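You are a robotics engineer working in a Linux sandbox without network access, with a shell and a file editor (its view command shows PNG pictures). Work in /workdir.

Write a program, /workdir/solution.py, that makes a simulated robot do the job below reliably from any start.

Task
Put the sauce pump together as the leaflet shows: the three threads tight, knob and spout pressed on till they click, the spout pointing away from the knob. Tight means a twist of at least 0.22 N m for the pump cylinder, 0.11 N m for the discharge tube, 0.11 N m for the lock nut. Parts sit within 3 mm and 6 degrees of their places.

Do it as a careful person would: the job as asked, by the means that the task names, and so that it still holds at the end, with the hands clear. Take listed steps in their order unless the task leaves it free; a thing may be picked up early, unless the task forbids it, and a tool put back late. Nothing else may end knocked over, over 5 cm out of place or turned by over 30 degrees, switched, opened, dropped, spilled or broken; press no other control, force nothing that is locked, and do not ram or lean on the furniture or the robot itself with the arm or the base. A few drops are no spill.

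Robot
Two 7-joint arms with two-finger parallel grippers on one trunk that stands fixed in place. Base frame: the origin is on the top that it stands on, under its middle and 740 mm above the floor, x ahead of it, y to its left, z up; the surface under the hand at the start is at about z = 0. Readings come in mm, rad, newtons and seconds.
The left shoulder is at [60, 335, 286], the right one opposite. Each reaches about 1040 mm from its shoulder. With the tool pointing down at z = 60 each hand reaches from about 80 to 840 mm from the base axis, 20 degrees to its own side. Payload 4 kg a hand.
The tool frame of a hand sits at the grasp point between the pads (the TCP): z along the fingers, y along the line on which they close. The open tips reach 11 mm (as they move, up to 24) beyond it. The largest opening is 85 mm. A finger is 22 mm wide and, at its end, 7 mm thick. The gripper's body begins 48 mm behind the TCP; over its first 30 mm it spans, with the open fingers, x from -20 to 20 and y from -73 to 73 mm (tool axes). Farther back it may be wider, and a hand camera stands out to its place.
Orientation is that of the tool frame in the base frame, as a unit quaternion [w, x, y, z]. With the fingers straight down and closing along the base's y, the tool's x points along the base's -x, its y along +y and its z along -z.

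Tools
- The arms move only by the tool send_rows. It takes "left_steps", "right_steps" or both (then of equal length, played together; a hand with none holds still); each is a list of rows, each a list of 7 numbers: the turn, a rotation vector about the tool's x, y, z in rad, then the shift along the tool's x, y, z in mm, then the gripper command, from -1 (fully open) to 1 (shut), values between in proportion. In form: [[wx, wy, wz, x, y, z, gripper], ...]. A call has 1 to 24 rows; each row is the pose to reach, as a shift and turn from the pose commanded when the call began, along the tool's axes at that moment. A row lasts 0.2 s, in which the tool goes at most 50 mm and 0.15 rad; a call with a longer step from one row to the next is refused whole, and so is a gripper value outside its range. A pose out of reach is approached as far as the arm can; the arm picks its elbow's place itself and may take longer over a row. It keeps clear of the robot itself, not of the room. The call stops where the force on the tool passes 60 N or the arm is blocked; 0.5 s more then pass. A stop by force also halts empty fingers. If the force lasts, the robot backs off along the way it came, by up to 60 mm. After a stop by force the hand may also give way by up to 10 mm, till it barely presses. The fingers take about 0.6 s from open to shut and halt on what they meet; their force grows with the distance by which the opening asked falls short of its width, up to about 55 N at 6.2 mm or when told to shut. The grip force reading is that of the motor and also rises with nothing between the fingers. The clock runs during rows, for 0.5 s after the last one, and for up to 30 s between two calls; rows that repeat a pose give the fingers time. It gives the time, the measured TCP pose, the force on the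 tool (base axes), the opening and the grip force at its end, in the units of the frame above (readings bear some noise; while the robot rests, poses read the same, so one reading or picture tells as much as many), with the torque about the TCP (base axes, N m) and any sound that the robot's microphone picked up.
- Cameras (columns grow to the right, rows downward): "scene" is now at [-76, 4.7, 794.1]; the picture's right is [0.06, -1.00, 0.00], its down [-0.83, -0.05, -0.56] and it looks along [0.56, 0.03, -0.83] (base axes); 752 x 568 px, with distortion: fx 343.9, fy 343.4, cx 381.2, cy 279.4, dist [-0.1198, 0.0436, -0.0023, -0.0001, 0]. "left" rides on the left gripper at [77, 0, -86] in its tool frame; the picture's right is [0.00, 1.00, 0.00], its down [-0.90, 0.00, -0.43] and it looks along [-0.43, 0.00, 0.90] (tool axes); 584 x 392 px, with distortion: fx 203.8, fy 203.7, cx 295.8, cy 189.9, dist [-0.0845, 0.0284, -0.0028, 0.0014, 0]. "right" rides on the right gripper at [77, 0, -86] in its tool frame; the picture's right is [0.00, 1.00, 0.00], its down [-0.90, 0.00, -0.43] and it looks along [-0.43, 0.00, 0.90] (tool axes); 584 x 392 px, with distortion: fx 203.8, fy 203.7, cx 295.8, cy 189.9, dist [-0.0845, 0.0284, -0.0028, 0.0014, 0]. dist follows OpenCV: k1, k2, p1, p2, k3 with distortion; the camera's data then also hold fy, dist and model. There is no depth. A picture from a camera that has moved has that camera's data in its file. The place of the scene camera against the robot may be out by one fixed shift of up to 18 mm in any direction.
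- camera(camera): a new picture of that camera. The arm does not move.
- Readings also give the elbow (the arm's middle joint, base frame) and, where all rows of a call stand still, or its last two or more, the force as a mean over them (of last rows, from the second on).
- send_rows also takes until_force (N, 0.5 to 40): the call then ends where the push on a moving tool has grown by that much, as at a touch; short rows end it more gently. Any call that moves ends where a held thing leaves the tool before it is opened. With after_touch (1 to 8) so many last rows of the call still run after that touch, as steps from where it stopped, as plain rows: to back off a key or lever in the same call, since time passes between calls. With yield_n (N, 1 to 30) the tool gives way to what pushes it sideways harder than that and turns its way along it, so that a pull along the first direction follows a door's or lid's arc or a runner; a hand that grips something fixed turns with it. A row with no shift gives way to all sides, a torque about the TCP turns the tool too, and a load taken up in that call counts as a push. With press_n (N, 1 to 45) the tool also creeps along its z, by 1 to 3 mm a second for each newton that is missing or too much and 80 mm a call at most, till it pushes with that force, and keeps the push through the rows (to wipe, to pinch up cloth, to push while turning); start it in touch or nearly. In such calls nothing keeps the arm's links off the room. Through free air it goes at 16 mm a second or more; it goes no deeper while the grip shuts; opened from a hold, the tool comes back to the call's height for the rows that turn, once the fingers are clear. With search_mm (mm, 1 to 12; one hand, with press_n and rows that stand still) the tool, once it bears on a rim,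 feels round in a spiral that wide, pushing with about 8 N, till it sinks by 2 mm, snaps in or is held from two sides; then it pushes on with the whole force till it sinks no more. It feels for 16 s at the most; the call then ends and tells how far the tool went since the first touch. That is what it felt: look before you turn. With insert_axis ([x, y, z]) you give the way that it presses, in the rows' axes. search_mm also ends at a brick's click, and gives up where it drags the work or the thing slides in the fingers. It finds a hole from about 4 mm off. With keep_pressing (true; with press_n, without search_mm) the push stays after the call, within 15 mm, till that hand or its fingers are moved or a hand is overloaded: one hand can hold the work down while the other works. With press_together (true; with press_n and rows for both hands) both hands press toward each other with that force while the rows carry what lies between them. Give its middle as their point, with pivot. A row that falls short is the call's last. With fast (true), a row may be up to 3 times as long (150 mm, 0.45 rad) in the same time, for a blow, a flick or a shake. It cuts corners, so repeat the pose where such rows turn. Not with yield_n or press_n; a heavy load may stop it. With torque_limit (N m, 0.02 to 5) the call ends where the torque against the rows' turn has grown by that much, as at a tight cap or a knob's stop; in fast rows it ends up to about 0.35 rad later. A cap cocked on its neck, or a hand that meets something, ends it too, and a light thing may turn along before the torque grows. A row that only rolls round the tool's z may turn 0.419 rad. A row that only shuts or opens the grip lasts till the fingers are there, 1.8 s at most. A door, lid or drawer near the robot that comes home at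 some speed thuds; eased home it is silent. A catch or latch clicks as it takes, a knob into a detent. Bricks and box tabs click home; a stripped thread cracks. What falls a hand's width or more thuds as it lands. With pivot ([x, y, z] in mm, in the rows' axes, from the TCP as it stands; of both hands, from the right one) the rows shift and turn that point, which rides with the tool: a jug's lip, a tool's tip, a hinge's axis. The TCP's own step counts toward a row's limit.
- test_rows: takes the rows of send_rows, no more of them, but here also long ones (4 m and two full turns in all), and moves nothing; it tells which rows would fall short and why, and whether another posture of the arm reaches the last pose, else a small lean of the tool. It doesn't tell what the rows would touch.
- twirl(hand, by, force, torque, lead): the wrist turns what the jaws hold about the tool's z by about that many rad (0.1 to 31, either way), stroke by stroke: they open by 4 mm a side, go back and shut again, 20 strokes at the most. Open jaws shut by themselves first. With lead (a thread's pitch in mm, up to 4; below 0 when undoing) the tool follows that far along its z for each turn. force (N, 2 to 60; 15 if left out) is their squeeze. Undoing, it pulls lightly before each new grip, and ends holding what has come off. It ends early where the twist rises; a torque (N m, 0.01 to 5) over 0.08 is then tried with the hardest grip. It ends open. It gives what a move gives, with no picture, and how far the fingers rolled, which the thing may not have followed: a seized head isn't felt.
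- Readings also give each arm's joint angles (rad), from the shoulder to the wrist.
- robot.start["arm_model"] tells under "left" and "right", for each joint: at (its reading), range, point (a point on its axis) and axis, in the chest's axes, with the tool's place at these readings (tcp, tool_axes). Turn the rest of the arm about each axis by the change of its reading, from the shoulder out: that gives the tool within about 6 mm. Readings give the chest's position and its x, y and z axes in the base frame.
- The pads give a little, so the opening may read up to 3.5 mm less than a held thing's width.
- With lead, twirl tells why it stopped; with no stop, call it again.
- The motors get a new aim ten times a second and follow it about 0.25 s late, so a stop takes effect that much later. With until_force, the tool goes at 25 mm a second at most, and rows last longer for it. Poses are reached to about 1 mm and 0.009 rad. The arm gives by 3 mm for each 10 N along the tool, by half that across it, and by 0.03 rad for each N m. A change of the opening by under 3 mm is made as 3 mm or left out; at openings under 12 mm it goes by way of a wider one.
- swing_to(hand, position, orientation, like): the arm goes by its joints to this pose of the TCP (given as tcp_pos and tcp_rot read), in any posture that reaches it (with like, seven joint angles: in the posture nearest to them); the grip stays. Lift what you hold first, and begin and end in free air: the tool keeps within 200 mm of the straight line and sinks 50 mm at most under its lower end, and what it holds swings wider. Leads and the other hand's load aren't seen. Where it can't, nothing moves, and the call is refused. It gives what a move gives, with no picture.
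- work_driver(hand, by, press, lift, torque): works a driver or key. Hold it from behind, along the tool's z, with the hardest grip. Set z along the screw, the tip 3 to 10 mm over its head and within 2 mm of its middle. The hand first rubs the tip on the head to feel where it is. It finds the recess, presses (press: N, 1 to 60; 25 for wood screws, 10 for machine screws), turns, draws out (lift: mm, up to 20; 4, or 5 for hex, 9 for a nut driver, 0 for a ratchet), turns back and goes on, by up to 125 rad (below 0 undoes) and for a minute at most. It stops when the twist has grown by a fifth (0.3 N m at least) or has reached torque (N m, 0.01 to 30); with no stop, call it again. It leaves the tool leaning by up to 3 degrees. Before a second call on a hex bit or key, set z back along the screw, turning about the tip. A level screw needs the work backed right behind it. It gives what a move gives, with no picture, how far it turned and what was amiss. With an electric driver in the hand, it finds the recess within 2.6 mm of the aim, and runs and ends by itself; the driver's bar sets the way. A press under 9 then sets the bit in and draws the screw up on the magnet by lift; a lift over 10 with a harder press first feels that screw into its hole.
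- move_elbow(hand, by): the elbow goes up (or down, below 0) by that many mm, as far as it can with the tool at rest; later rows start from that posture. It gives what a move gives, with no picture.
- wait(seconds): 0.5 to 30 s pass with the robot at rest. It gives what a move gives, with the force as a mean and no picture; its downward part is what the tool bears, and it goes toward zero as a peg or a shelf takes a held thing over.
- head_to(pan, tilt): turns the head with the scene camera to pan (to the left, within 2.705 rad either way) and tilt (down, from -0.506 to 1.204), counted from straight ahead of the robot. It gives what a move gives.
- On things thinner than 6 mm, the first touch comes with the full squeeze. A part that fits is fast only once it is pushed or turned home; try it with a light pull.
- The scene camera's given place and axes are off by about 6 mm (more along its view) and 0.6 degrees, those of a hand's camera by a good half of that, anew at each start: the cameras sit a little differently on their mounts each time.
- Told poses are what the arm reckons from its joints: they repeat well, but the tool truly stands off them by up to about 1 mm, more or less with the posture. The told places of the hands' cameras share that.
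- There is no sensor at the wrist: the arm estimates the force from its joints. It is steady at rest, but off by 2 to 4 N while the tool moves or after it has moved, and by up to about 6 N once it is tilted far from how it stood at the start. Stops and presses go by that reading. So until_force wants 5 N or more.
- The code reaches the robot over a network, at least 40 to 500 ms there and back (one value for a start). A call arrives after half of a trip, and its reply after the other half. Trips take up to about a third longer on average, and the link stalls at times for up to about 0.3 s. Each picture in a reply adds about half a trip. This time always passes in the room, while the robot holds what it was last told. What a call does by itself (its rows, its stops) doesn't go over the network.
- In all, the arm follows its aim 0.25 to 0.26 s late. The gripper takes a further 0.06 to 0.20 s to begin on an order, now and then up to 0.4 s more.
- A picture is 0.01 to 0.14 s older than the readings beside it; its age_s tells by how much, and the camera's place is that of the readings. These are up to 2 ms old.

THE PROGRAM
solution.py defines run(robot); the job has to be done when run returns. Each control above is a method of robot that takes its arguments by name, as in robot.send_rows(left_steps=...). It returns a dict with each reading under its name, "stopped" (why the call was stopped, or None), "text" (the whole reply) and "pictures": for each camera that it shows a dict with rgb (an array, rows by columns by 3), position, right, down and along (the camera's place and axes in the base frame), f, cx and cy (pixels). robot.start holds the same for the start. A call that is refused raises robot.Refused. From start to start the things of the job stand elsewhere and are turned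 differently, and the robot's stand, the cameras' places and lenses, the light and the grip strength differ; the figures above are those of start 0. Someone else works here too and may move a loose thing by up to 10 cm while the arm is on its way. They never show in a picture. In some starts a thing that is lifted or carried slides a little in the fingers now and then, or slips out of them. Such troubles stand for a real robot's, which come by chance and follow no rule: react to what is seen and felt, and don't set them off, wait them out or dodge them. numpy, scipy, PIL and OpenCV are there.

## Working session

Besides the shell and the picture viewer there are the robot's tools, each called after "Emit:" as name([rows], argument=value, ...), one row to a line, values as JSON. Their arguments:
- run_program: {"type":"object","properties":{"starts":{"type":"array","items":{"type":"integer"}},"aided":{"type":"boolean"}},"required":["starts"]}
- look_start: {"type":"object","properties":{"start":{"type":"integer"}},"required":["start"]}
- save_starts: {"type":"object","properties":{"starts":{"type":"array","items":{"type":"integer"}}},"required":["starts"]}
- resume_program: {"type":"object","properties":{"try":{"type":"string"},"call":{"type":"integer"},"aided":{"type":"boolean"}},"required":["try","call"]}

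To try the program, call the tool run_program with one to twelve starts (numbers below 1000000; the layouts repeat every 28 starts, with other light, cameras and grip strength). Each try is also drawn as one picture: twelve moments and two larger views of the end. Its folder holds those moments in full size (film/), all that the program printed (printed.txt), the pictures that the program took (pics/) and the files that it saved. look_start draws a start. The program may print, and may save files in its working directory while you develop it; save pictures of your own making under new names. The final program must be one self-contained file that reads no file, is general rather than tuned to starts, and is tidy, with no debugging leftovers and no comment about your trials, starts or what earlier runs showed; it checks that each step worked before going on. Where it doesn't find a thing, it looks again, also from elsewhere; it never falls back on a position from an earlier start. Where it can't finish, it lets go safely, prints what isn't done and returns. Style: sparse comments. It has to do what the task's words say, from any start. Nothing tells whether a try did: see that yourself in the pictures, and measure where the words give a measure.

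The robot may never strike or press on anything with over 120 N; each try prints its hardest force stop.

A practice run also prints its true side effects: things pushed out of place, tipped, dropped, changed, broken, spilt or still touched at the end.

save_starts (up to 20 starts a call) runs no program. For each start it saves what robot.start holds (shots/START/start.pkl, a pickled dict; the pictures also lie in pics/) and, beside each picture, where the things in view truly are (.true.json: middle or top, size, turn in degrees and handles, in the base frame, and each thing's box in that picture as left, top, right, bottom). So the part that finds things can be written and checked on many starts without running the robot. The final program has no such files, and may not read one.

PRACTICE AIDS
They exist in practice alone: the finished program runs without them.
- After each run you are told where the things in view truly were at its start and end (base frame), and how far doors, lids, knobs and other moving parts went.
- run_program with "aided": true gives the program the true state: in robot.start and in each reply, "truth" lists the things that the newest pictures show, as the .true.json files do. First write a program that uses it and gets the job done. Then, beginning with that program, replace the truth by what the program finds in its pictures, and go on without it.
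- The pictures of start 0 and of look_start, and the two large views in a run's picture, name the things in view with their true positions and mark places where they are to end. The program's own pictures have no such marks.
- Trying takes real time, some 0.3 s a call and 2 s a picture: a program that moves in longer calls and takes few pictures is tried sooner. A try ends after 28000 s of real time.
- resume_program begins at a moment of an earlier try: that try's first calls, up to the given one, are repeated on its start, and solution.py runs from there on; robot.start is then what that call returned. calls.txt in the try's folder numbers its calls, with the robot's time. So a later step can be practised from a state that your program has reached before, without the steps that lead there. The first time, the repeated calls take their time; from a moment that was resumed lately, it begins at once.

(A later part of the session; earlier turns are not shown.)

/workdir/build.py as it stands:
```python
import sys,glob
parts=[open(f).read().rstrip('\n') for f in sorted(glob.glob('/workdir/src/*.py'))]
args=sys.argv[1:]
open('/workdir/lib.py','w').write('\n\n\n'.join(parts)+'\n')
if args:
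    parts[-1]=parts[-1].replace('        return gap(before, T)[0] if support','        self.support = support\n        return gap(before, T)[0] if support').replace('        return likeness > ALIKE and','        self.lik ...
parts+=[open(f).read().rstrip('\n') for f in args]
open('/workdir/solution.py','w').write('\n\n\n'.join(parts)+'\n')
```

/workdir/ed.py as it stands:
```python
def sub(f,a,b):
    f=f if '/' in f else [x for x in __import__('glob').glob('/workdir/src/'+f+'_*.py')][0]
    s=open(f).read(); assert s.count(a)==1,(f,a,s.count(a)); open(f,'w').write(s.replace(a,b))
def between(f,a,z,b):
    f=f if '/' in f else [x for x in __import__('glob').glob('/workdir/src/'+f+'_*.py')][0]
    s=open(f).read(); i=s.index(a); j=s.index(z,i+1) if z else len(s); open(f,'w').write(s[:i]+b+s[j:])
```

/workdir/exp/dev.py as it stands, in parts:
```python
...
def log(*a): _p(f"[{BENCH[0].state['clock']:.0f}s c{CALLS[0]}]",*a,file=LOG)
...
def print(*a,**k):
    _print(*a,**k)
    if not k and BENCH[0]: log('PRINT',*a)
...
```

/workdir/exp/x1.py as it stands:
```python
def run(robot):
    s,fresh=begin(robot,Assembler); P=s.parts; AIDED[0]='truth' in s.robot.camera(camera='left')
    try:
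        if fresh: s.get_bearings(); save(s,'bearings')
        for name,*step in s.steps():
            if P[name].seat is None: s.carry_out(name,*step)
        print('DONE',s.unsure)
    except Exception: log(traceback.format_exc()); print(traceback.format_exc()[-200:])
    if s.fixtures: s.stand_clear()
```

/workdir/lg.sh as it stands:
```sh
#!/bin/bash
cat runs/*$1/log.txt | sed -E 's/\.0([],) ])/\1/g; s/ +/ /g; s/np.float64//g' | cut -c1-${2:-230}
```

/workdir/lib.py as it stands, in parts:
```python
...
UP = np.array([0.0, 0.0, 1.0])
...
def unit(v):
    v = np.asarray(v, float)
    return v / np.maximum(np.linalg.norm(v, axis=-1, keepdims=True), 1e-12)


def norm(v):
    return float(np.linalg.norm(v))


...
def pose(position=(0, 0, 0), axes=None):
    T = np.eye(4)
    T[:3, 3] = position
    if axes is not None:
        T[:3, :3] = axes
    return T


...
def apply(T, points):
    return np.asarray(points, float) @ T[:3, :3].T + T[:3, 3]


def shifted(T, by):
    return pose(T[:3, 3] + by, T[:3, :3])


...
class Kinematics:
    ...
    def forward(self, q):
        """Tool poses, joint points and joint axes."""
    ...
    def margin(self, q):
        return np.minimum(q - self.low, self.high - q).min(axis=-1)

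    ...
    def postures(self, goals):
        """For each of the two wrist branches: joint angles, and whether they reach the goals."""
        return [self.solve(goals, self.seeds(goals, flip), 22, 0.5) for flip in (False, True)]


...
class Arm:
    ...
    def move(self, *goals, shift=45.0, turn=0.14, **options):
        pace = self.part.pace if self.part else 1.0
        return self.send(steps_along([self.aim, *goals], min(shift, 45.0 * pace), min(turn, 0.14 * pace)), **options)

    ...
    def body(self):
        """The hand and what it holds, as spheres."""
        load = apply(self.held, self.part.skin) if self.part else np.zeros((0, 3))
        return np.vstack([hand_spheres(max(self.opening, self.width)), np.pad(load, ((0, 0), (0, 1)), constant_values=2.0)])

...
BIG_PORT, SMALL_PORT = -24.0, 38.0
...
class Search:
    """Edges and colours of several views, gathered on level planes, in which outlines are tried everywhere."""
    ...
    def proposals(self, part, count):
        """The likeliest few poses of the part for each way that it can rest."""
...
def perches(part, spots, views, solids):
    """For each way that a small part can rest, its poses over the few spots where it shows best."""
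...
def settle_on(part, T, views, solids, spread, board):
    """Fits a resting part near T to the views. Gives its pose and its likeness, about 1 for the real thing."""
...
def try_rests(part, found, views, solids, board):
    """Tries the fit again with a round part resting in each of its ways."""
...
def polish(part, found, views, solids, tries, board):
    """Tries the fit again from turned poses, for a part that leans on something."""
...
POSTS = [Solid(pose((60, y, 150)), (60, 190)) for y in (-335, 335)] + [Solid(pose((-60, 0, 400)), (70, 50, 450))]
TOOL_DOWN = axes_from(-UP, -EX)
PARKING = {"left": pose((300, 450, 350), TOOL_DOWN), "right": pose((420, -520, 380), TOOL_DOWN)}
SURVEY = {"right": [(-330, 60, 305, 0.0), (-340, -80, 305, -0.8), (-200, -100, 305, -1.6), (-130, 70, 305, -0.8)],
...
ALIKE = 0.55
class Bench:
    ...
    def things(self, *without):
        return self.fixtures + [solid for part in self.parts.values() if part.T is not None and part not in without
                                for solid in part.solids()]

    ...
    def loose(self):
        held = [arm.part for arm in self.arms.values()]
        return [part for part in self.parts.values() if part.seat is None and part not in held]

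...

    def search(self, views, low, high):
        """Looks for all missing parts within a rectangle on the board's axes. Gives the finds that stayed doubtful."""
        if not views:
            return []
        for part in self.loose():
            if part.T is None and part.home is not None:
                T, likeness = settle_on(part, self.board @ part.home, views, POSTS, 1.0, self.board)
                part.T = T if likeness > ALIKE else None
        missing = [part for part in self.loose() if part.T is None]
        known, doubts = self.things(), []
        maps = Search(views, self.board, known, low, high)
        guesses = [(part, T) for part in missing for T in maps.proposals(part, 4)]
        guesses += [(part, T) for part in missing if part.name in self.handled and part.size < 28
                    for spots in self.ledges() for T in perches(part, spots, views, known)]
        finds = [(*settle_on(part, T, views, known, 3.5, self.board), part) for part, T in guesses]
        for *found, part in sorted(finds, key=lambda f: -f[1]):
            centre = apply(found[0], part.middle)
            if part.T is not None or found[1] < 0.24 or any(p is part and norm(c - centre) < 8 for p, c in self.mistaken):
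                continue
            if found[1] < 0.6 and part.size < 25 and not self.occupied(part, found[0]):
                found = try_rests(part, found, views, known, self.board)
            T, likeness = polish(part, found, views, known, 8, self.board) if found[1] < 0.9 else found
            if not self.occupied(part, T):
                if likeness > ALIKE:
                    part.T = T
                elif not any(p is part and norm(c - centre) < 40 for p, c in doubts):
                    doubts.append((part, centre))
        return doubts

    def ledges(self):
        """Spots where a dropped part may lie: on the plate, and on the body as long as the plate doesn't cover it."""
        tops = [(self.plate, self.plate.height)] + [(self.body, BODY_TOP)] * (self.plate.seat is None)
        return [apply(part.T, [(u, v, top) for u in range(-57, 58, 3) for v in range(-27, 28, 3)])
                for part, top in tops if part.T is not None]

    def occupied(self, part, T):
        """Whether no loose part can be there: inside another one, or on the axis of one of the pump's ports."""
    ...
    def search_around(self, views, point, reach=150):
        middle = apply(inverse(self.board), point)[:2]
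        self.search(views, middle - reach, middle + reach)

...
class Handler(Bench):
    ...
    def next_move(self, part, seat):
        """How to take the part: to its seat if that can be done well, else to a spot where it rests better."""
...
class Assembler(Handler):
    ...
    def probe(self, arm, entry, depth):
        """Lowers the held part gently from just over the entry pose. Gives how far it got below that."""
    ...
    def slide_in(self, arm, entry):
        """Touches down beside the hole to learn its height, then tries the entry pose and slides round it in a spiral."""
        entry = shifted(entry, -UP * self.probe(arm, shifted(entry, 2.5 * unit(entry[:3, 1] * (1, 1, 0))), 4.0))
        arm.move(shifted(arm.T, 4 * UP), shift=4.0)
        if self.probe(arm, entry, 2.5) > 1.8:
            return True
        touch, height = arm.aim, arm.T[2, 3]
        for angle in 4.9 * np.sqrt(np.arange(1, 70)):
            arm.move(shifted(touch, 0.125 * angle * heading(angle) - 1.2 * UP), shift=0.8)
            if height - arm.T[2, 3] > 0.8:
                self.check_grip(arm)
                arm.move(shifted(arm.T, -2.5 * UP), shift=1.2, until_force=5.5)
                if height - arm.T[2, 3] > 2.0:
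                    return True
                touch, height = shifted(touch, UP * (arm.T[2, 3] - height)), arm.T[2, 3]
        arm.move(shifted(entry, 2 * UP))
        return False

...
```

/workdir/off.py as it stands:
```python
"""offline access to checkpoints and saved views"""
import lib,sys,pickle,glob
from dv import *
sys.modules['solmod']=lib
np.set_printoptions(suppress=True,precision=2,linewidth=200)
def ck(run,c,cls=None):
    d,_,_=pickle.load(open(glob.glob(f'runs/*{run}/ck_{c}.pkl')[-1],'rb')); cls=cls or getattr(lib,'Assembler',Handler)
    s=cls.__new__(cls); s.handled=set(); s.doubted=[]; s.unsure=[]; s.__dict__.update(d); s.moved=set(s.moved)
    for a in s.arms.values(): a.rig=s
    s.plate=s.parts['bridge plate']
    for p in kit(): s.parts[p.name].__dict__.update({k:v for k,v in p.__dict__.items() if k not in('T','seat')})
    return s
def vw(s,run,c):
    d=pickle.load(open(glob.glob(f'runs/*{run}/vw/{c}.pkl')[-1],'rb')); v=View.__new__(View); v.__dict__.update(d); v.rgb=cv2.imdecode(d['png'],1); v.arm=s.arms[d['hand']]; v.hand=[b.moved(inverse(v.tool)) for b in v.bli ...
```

View /workdir/v/a.png

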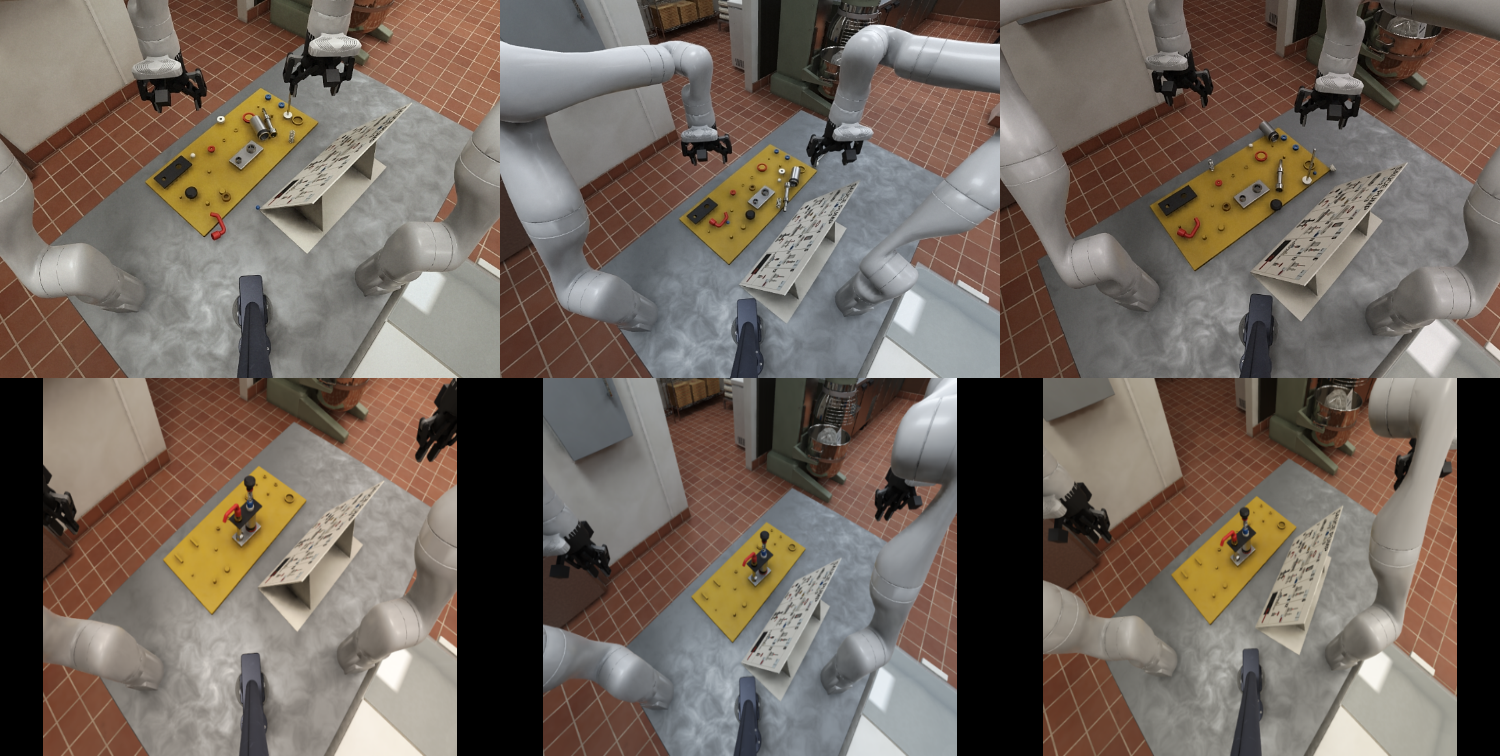

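```bash
cd /workdir; export OMP_NUM_THREADS=1 OPENBLAS_NUM_THREADS=1; python3 - <<'EOF'
from ed import *
sub('i','"left": pose((300, 450, 350), TOOL_DOWN)','"left": pose((230, 630, 350), TOOL_DOWN)')
between('i','    def search(self, views, low, high):','    def ledges(self):','''    def search(self, views, low, high, counts=(4, 20)):
        """Looks for all missing parts within a rectangle on the board's axes. Gives the finds that stayed doubtful."""
        if not views:
            return []
        for part in self.loose():
            if part.T is None and part.home is not None:
                T, likeness = settle_on(part, self.board @ part.home, views, POSTS, 1.0, self.board)
                part.T = T if likeness > ALIKE else None
        maps, doubts = Search(views, self.board, self.things(), low, high), []
        for count in counts:
            missing, known = [part for part in self.loose() if part.T is None], self.things()
            guesses = [(part, T) for part in missing for T in maps.proposals(part, count)]
            guesses += [(part, T) for part in missing if part.name in self.handled and part.size < 28
                        for spots in self.ledges() for T in perches(part, spots, views, known)]
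            doubts = self.accept(guesses, views, known)
        return doubts

    def accept(self, guesses, views, known):
        """Gives each part the best of its guessed poses that the views bear out. Gives the doubtful places."""
        finds, doubts = [(*settle_on(part, T, views, known, 3.5, self.board), part) for part, T in guesses], []
        for *found, part in sorted(finds, key=lambda f: -f[1]):
            centre = apply(found[0], part.middle)
            if part.T is not None or found[1] < 0.24 or any(p is part and norm(c - centre) < 8 for p, c in self.mistaken):
                continue
            if sum(p is part for p, _ in doubts) > 5:
                continue
            if found[1] < 0.6 and part.size < 25 and not self.occupied(part, found[0]):
                found = try_rests(part, found, views, known, self.board)
            T, likeness = polish(part, found, views, known, 8, self.board) if found[1] < 0.9 else found
            if not self.occupied(part, T):
                if likeness > ALIKE:
                    part.T = T
                elif not any(p is part and norm(c - centre) < 40 for p, c in doubts):
                    doubts.append((part, centre))
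        return doubts

''')
sub('i','self.search(views, middle - reach, middle + reach)','self.search(views, middle - reach, middle + reach, (5,))')
EOF
python3 build.py; cat > b8.py <<'EOF'
from off import *
import time
run='066_start220'; s=ck(run,53); p=s.parts['cylinder']; s.mistaken=[]
V=[vw(s,run,c) for c in sorted(int(f.split('/')[-1][:-4]) for f in glob.glob(f'runs/{run}/vw/*.pkl')) if c<39]
for q in s.loose(): q.T=None
t=time.process_time(); s.search(V,(-540,-290),(480,250)); print(time.process_time()-t,p.centre,[q.name for q in s.loose() if q.T is None])
(arm,way,T,end),final=s.next_move(p,s.body.T@pose((BIG_PORT,0,37))); print(arm.name,final,way[1])
for a in s.arms.values():
    q=a.kin.postures(PARKING[a.name][None]); print(q[0][0],q[0][1],a.kin.margin(q[0][0]),a.kin.forward(q[0][0])[1][0,3].round())
EOF
python3 b8.py; for d in runs/066_*; do echo "$(basename $d): $(grep -E 'probe guide bush sunk .*/(2.5|4) |inspect guide bush|taken guide bush|PRINT guide' $d/log.txt | sed -E 's/^\[[0-9]+s (c[0-9]+)\].*sunk ([-0-9.]+)\/(2.5|4) .*/\1:\2/; s/^\[[0-9]+s (c[0-9]+)\].*inspect guide bush like ([0-9.]+) d \[ *[-0-9.]+ +[-0-9.]+ +([-0-9.]+) *\].*/\1[z\3]/; s/.*taken.*/T/; s/.*PRINT.*/!/' | tr '\n' ' ')"; done; ./lg.sh 066_start206 200 | grep -E "spring" | head -30
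```

```text
31.171007311 [ 433.56 -133.52   26.61] []
right False 40.6
[[-1.05  0.08  0.01  1.64 -0.    1.42 -2.08]] [ True] [0.62] [ 72. 362. 705.]
[[-0.37  0.22  0.16  1.38 -0.04  1.55 -2.62]] [ True] [0.44] [ 145. -368.  696.]
066_start196: T c858:-0.1 c934[z0.7] 
066_start200: T T c815:-0.1 c825[z-0.3] 
066_start201: T c916:0.2 c931[z0.4] 
066_start205: T c984:2.8 c990[z0.7] 
066_start206: T ! T c933:0.2 c946[z0.5] 
066_start207: T c794:3.5 c800[z1.7] 
066_start208: T c812:0.1 c826[z2.5] 
066_start211: T c883:0.2 c909[z1.6] 
066_start213: ! T T c865:-0.1 c891[z0.4] 
066_start214: T c918:3.5 c924[z2.5] 
066_start220: 
066_start223: T T T c809:3.7 c815[z-0.5] 
[2134s c1022] ! next_move no hand can take the spring
[2134s c1022] PRINT spring: no hand can take the spring
[2173s c1032] plan spring 4.3s right to [-132. 54. 12.] t0 w 18 pitch 60 tool tilt 54 -> 60 from [-269.3 -229.6 26.1] t 114.4
[2236s c1040] examine spring 2.6s False [-255.1 -216.6 9.2] t 89.7 like 0.86 th [169, 170]
[2236s c1040] ! next_move no hand can take the spring
[2236s c1040] PRINT spring: no hand can take the spring
[2277s c1050] plan spring 1.7s right to [-132. 54. 12.] t0 w 18 pitch 60 tool tilt 21 -> 60 from [-255.8 -214.8 12.3] t 81.4
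[2300s c1057] examine spring 0.8s True [-255.8 -215.7 8.4] t 88.2 like 0.76 th [174, 175]
[2313s c1063] taken spring width 16.3/18 now 16.3 grip 16.1
[2333s c1067] PRINT spring: the spring slipped from the fingers
[2346s c1076] plan spring 1.4s left to [-132. -18. 12.] t0 w 18 pitch 75 tool tilt 11 -> 75 from [-58.9 99.7 18.6] t 63.9
[2384s c1085] examine spring 1.2s True [-59.3 98.7 20.3] t 59.1 like 0.46 th [176, 177]
[2395s c1091] taken spring width 16.3/18 now 16.3 grip 16.4
[2412s c1095] held spring 0.20 d [-6.05 -0.27 1.57] [ 0. -0.5 0.1] end [-40.7 -0.38 27.94] th 178
[2418s c1099] plan spring 0.8s left final w 18 pitch 0 tool tilt 0 -> 0 from [-132. -18. 37.] t 0.0
[2434s c1105] search 2.1s 2 views; missing ['spring']
[2480s c1118] search 4.1s 3 views; missing ['spring']
[2570s c1149] search 15.1s 10 views; missing ['spring']
[2654s c1175] examine spring 43.0s False [-130.7 -20.8 37. ] t 0 like 0.38 th [179, 180]
[2654s c1175] plan spring 0.7s left final w 18 pitch 0 tool tilt 0 -> 0 from [-130.7 -20.8 37. ] t 0.0
[2678s c1180] examine spring 1.1s True [-131.5 -21.2 37. ] t 0 like 0.50 th [181, 182]
[2690s c1186] taken spring width 17.7/18 now 17.7 grip 16.0
[2706s c1191] held spring 0.16 d [-0.06 -0.48 -0.02] [-0.2 -1.2 -0. ] end [-0.6 -0.31 52.51] th 185
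[2722s c1199] probe spring sunk 66.1/64 end [-23.9 -0.1 152.4] F [-1. 2. 0.] 
[2734s c1205] inspect spring like 0.65 d [-0.5 -0.1 -0.5] rot [ 1.1 -0.9 -0. ] [189, 190] True
[2734s c1205] === checkpoint spring
```

```bash
cd /workdir; ./lg.sh 066_start196 200 | grep -E "bush|pump " | sed -n '/taken guide/,/checkpoint guide/p'; for d in runs/066_*; do grep -E "probe guide bush sunk .*/4.0" $d/log.txt | cut -c1-100; done; grep -h -A0 "tighten" runs/066_*/log.txt | awk '{print $3,$4,$5,$6,NF-6}' | sort | uniq -c | sort -k3 | awk '{print}' | head -50 | tr '\n' ';'
```

```text
[1414s c824] taken guide bush width 27.5/28 now 27.5 grip 24.1
[1460s c835] pump 0.4s sup 0.51 moved 1.1 [-1.7 -3.4] -2.7 [127, 128]
[1460s c835] held guide bush 0.61 d [-0.32 0.06 0.06] [-0. -1.2 0. ] end [ 4.2 0.05 30.79] th 129
[1477s c844] probe guide bush sunk 90.1/88.5 end [-24.8 0.7 128.4] F [-0. -0. 0.] 
[1484s c851] probe guide bush sunk 4.2/4 end [-23.5 0.9 117.4] F [ 0. -1. 3.] 
[1491s c858] probe guide bush sunk -0.1/2.5 end [-24.6 -0.8 117.4] F [-0. 1. -1.] 
[1578s c934] pump 0.8s sup 0.48 moved 1.3 [-0.5 -3.8] -2.1 [131, 132]
[1578s c934] inspect guide bush like 0.93 d [-0.4 -0.3 0.7] rot [ 0.4 -0.3 0. ] [133, 134] True
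[1578s c934] === checkpoint guide bush
[1484s c851]    probe guide bush sunk 4.2/4.0 end [-23.5   0.9 117.4] F [ 0. -1.  3.] 
[1334s c808]    probe guide bush sunk 0.4/4.0 end [-27.2  -0.8 121.4] F [-2.  0.  0.] 
[1554s c909]    probe guide bush sunk 0.2/4.0 end [-23.9   2.7 121.3] F [-1. -0.  1.] 
[1914s c977]    probe guide bush sunk 0.9/4.0 end [-26.4  -3.9 120.9] F [ 2. -4.  2.] 
[1928s c926]    probe guide bush sunk -0.1/4.0 end [-24.2  -2.1 121.2] F [-0.  0.  0.] 
[1283s c787]    probe guide bush sunk 0.9/4.0 end [-23.3   1.9 121.3] F [-0. -1.  2.] 
[1398s c805]    probe guide bush sunk -0.3/4.0 end [-23.4   3.  120.9] F [-2. -1.  1.] 
[1689s c876]    probe guide bush sunk 1.5/4.0 end [-28.1  -0.8 120.5] F [-1.  1.  6.] 
[1493s c858]    probe guide bush sunk 1.0/4.0 end [-25.1  -3.  120.4] F [-0. -0.  1.] 
[1628s c911]    probe guide bush sunk -0.5/4.0 end [-25.2   1.9 121.5] F [ 1. -1.  3.] 
[1519s c802]    probe guide bush sunk 0.0/4.0 end [-27.9  -1.2 121.5] F [ 0.  2. -1.] 
     32     -5;      1 tighten False need -0.03 184;      1 tighten True need -0.01 40;      1 tighten True need -0.03 124;      1 tighten True need 0.00 76;      1 tighten True need 0.02 92;      1 tighten True need 0.05 92;      1 tighten True need 0.07 120;      1 tighten True need 0.07 48;      1 tighten True need 0.07 64;      1 tighten True need 0.09 60;      1 tighten True need 0.13 56;      1 tighten True need 0.14 116;      1 tighten True need 0.14 96;      1 tighten True need 0.15 96;      1 tighten True need 0.17 128;      1 tighten True need 0.17 48;      1 tighten True need 0.17 68;      1 tighten True need 0.17 88;      1 tighten True need 0.18 64;      1 tighten True need 0.18 92;      1 tighten True need 0.19 104;      1 tighten True need 0.20 108;      1 tighten True need 0.20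 88;      1 tighten True need 0.21 56;      1 tighten True need 0.21 96;      1 tighten True need 0.23 88;      1 tighten True need 0.26 104;      1 tighten True need 0.27 84;      1 tighten True need 0.28 140;      1 tighten True need 0.32 168;      1 tighten True need 0.33 104;      1 tighten True need 0.33 52;      1 tighten True need 0.38 140;      1 tighten True need 0.38 92;
```

```bash
cd /workdir; python3 - <<'EOF'
from ed import *
sub('k','''        entry = shifted(entry, -UP * self.probe(arm, shifted(entry, 2.5 * unit(entry[:3, 1] * (1, 1, 0))), 4.0))
        arm.move(shifted(arm.T, 4 * UP), shift=4.0)
        if self.probe''','''        for aside in (2.5, -2.5):
            sunk = self.probe(arm, shifted(entry, aside * unit(entry[:3, 1] * (1, 1, 0))), 4.0)
            arm.move(shifted(arm.T, UP * (4 + max(sunk, 0.0))), shift=4.0)
            if sunk < 2.5:
                break
        entry = shifted(entry, -sunk * UP)
        if self.probe''')
EOF
cat > tq.py <<'EOF'
import re,sys,glob,numpy as np
for d in sorted(glob.glob(f'runs/{sys.argv[1]}_*')):
    L=open(d+'/log.txt').read().splitlines(); idle=[]; out=[]
    for l in L:
        if (m:=re.search(r'stroke.* M ([-\d.]+)',l)) and 'STOP' not in l: idle.append(float(m[1]))
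        if 'tighten' in l and 'need' in l:
            M=np.array([int(x) for x in re.findall(r'M(-?\d+) ',l)])[1:]; Y=[float(x) for x in re.findall(r'\(([-\d.]+)\)',l)]
            last=('T' if 'True' in l else 'F',M,Y)
        if (m:=re.search('checkpoint (cylinder|discharge tube|lock nut)',l)):
            k,M,Y=last; i=100*np.median(idle[1:] or idle)
            out.append(f"{m[1][:3]} {k} idle{i:.0f} n{len(M)} last {' '.join(map(str,M[-4:]))} turn{Y[-1]-Y[0]:.1f}"); idle=[]
    print(d[-3:],' | '.join(out))
EOF
python3 tq.py 066
```

```text
196 cyl T idle4 n34 last 47 68 66 68 turn-0.5 | dis T idle2 n23 last 29 45 39 54 turn-1.4 | loc T idle-4 n11 last 15 -3 25 31 turn0.7
200 cyl T idle2 n20 last 54 47 38 41 turn-0.5 | dis T idle-6 n29 last 7 14 26 29 turn-1.1 | loc T idle-13 n18 last 4 7 14 36 turn0.0
201 cyl T idle-1 n21 last 57 71 77 91 turn-0.8 | dis T idle3 n31 last 22 43 45 50 turn-1.1 | loc T idle8 n25 last 10 21 42 44 turn0.2
205 cyl T idle-4 n23 last 37 63 76 81 turn-2.7 | dis T idle-16 n30 last 22 27 22 27 turn-2.4 | loc T idle-6 n15 last 18 21 24 28 turn-0.2
206 cyl T idle-4 n26 last 51 70 88 78 turn-3.9 | dis T idle1 n23 last 46 45 39 20 turn-0.9 | loc T idle-2 n14 last 9 23 17 19 turn-5.2
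207 cyl T idle12 n25 last 51 61 54 43 turn-0.7 | dis T idle7 n22 last 35 34 33 27 turn-1.0 | loc T idle5 n11 last 13 2 32 46 turn0.8
208 cyl T idle19 n22 last 55 56 51 41 turn-0.4 | dis T idle10 n21 last 40 36 37 41 turn-1.3 | loc T idle6 n21 last 36 26 32 53 turn-1.2
211 cyl T idle16 n34 last 61 61 67 57 turn-0.3 | dis T idle21 n41 last 46 55 50 55 turn-1.9 | loc T idle22 n12 last 37 41 51 59 turn-0.4
213 cyl T idle1 n25 last 55 77 83 60 turn-1.4 | dis T idle-12 n22 last 26 29 51 31 turn-1.1 | loc T idle7 n15 last 16 33 39 33 turn0.9
214 cyl T idle-7 n16 last 28 47 54 56 turn-1.6 | dis T idle-6 n22 last 24 37 31 35 turn-1.0 | loc T idle-13 n9 last -8 4 19 19 turn0.1
220 
223 cyl T idle-7 n13 last 39 53 76 73 turn-1.1 | dis T idle0 n28 last 11 12 30 42 turn-0.9 | loc T idle2 n13 last 9 17 30 43 turn-1.0
```

```bash
cd /workdir; python3 build.py exp/dev.py exp/x1.py; python3 -c "import ast;ast.parse(open('solution.py').read())"; cp -r src src_bak_067; awk 'length>130' lib.py
```

```text
(no output)
```

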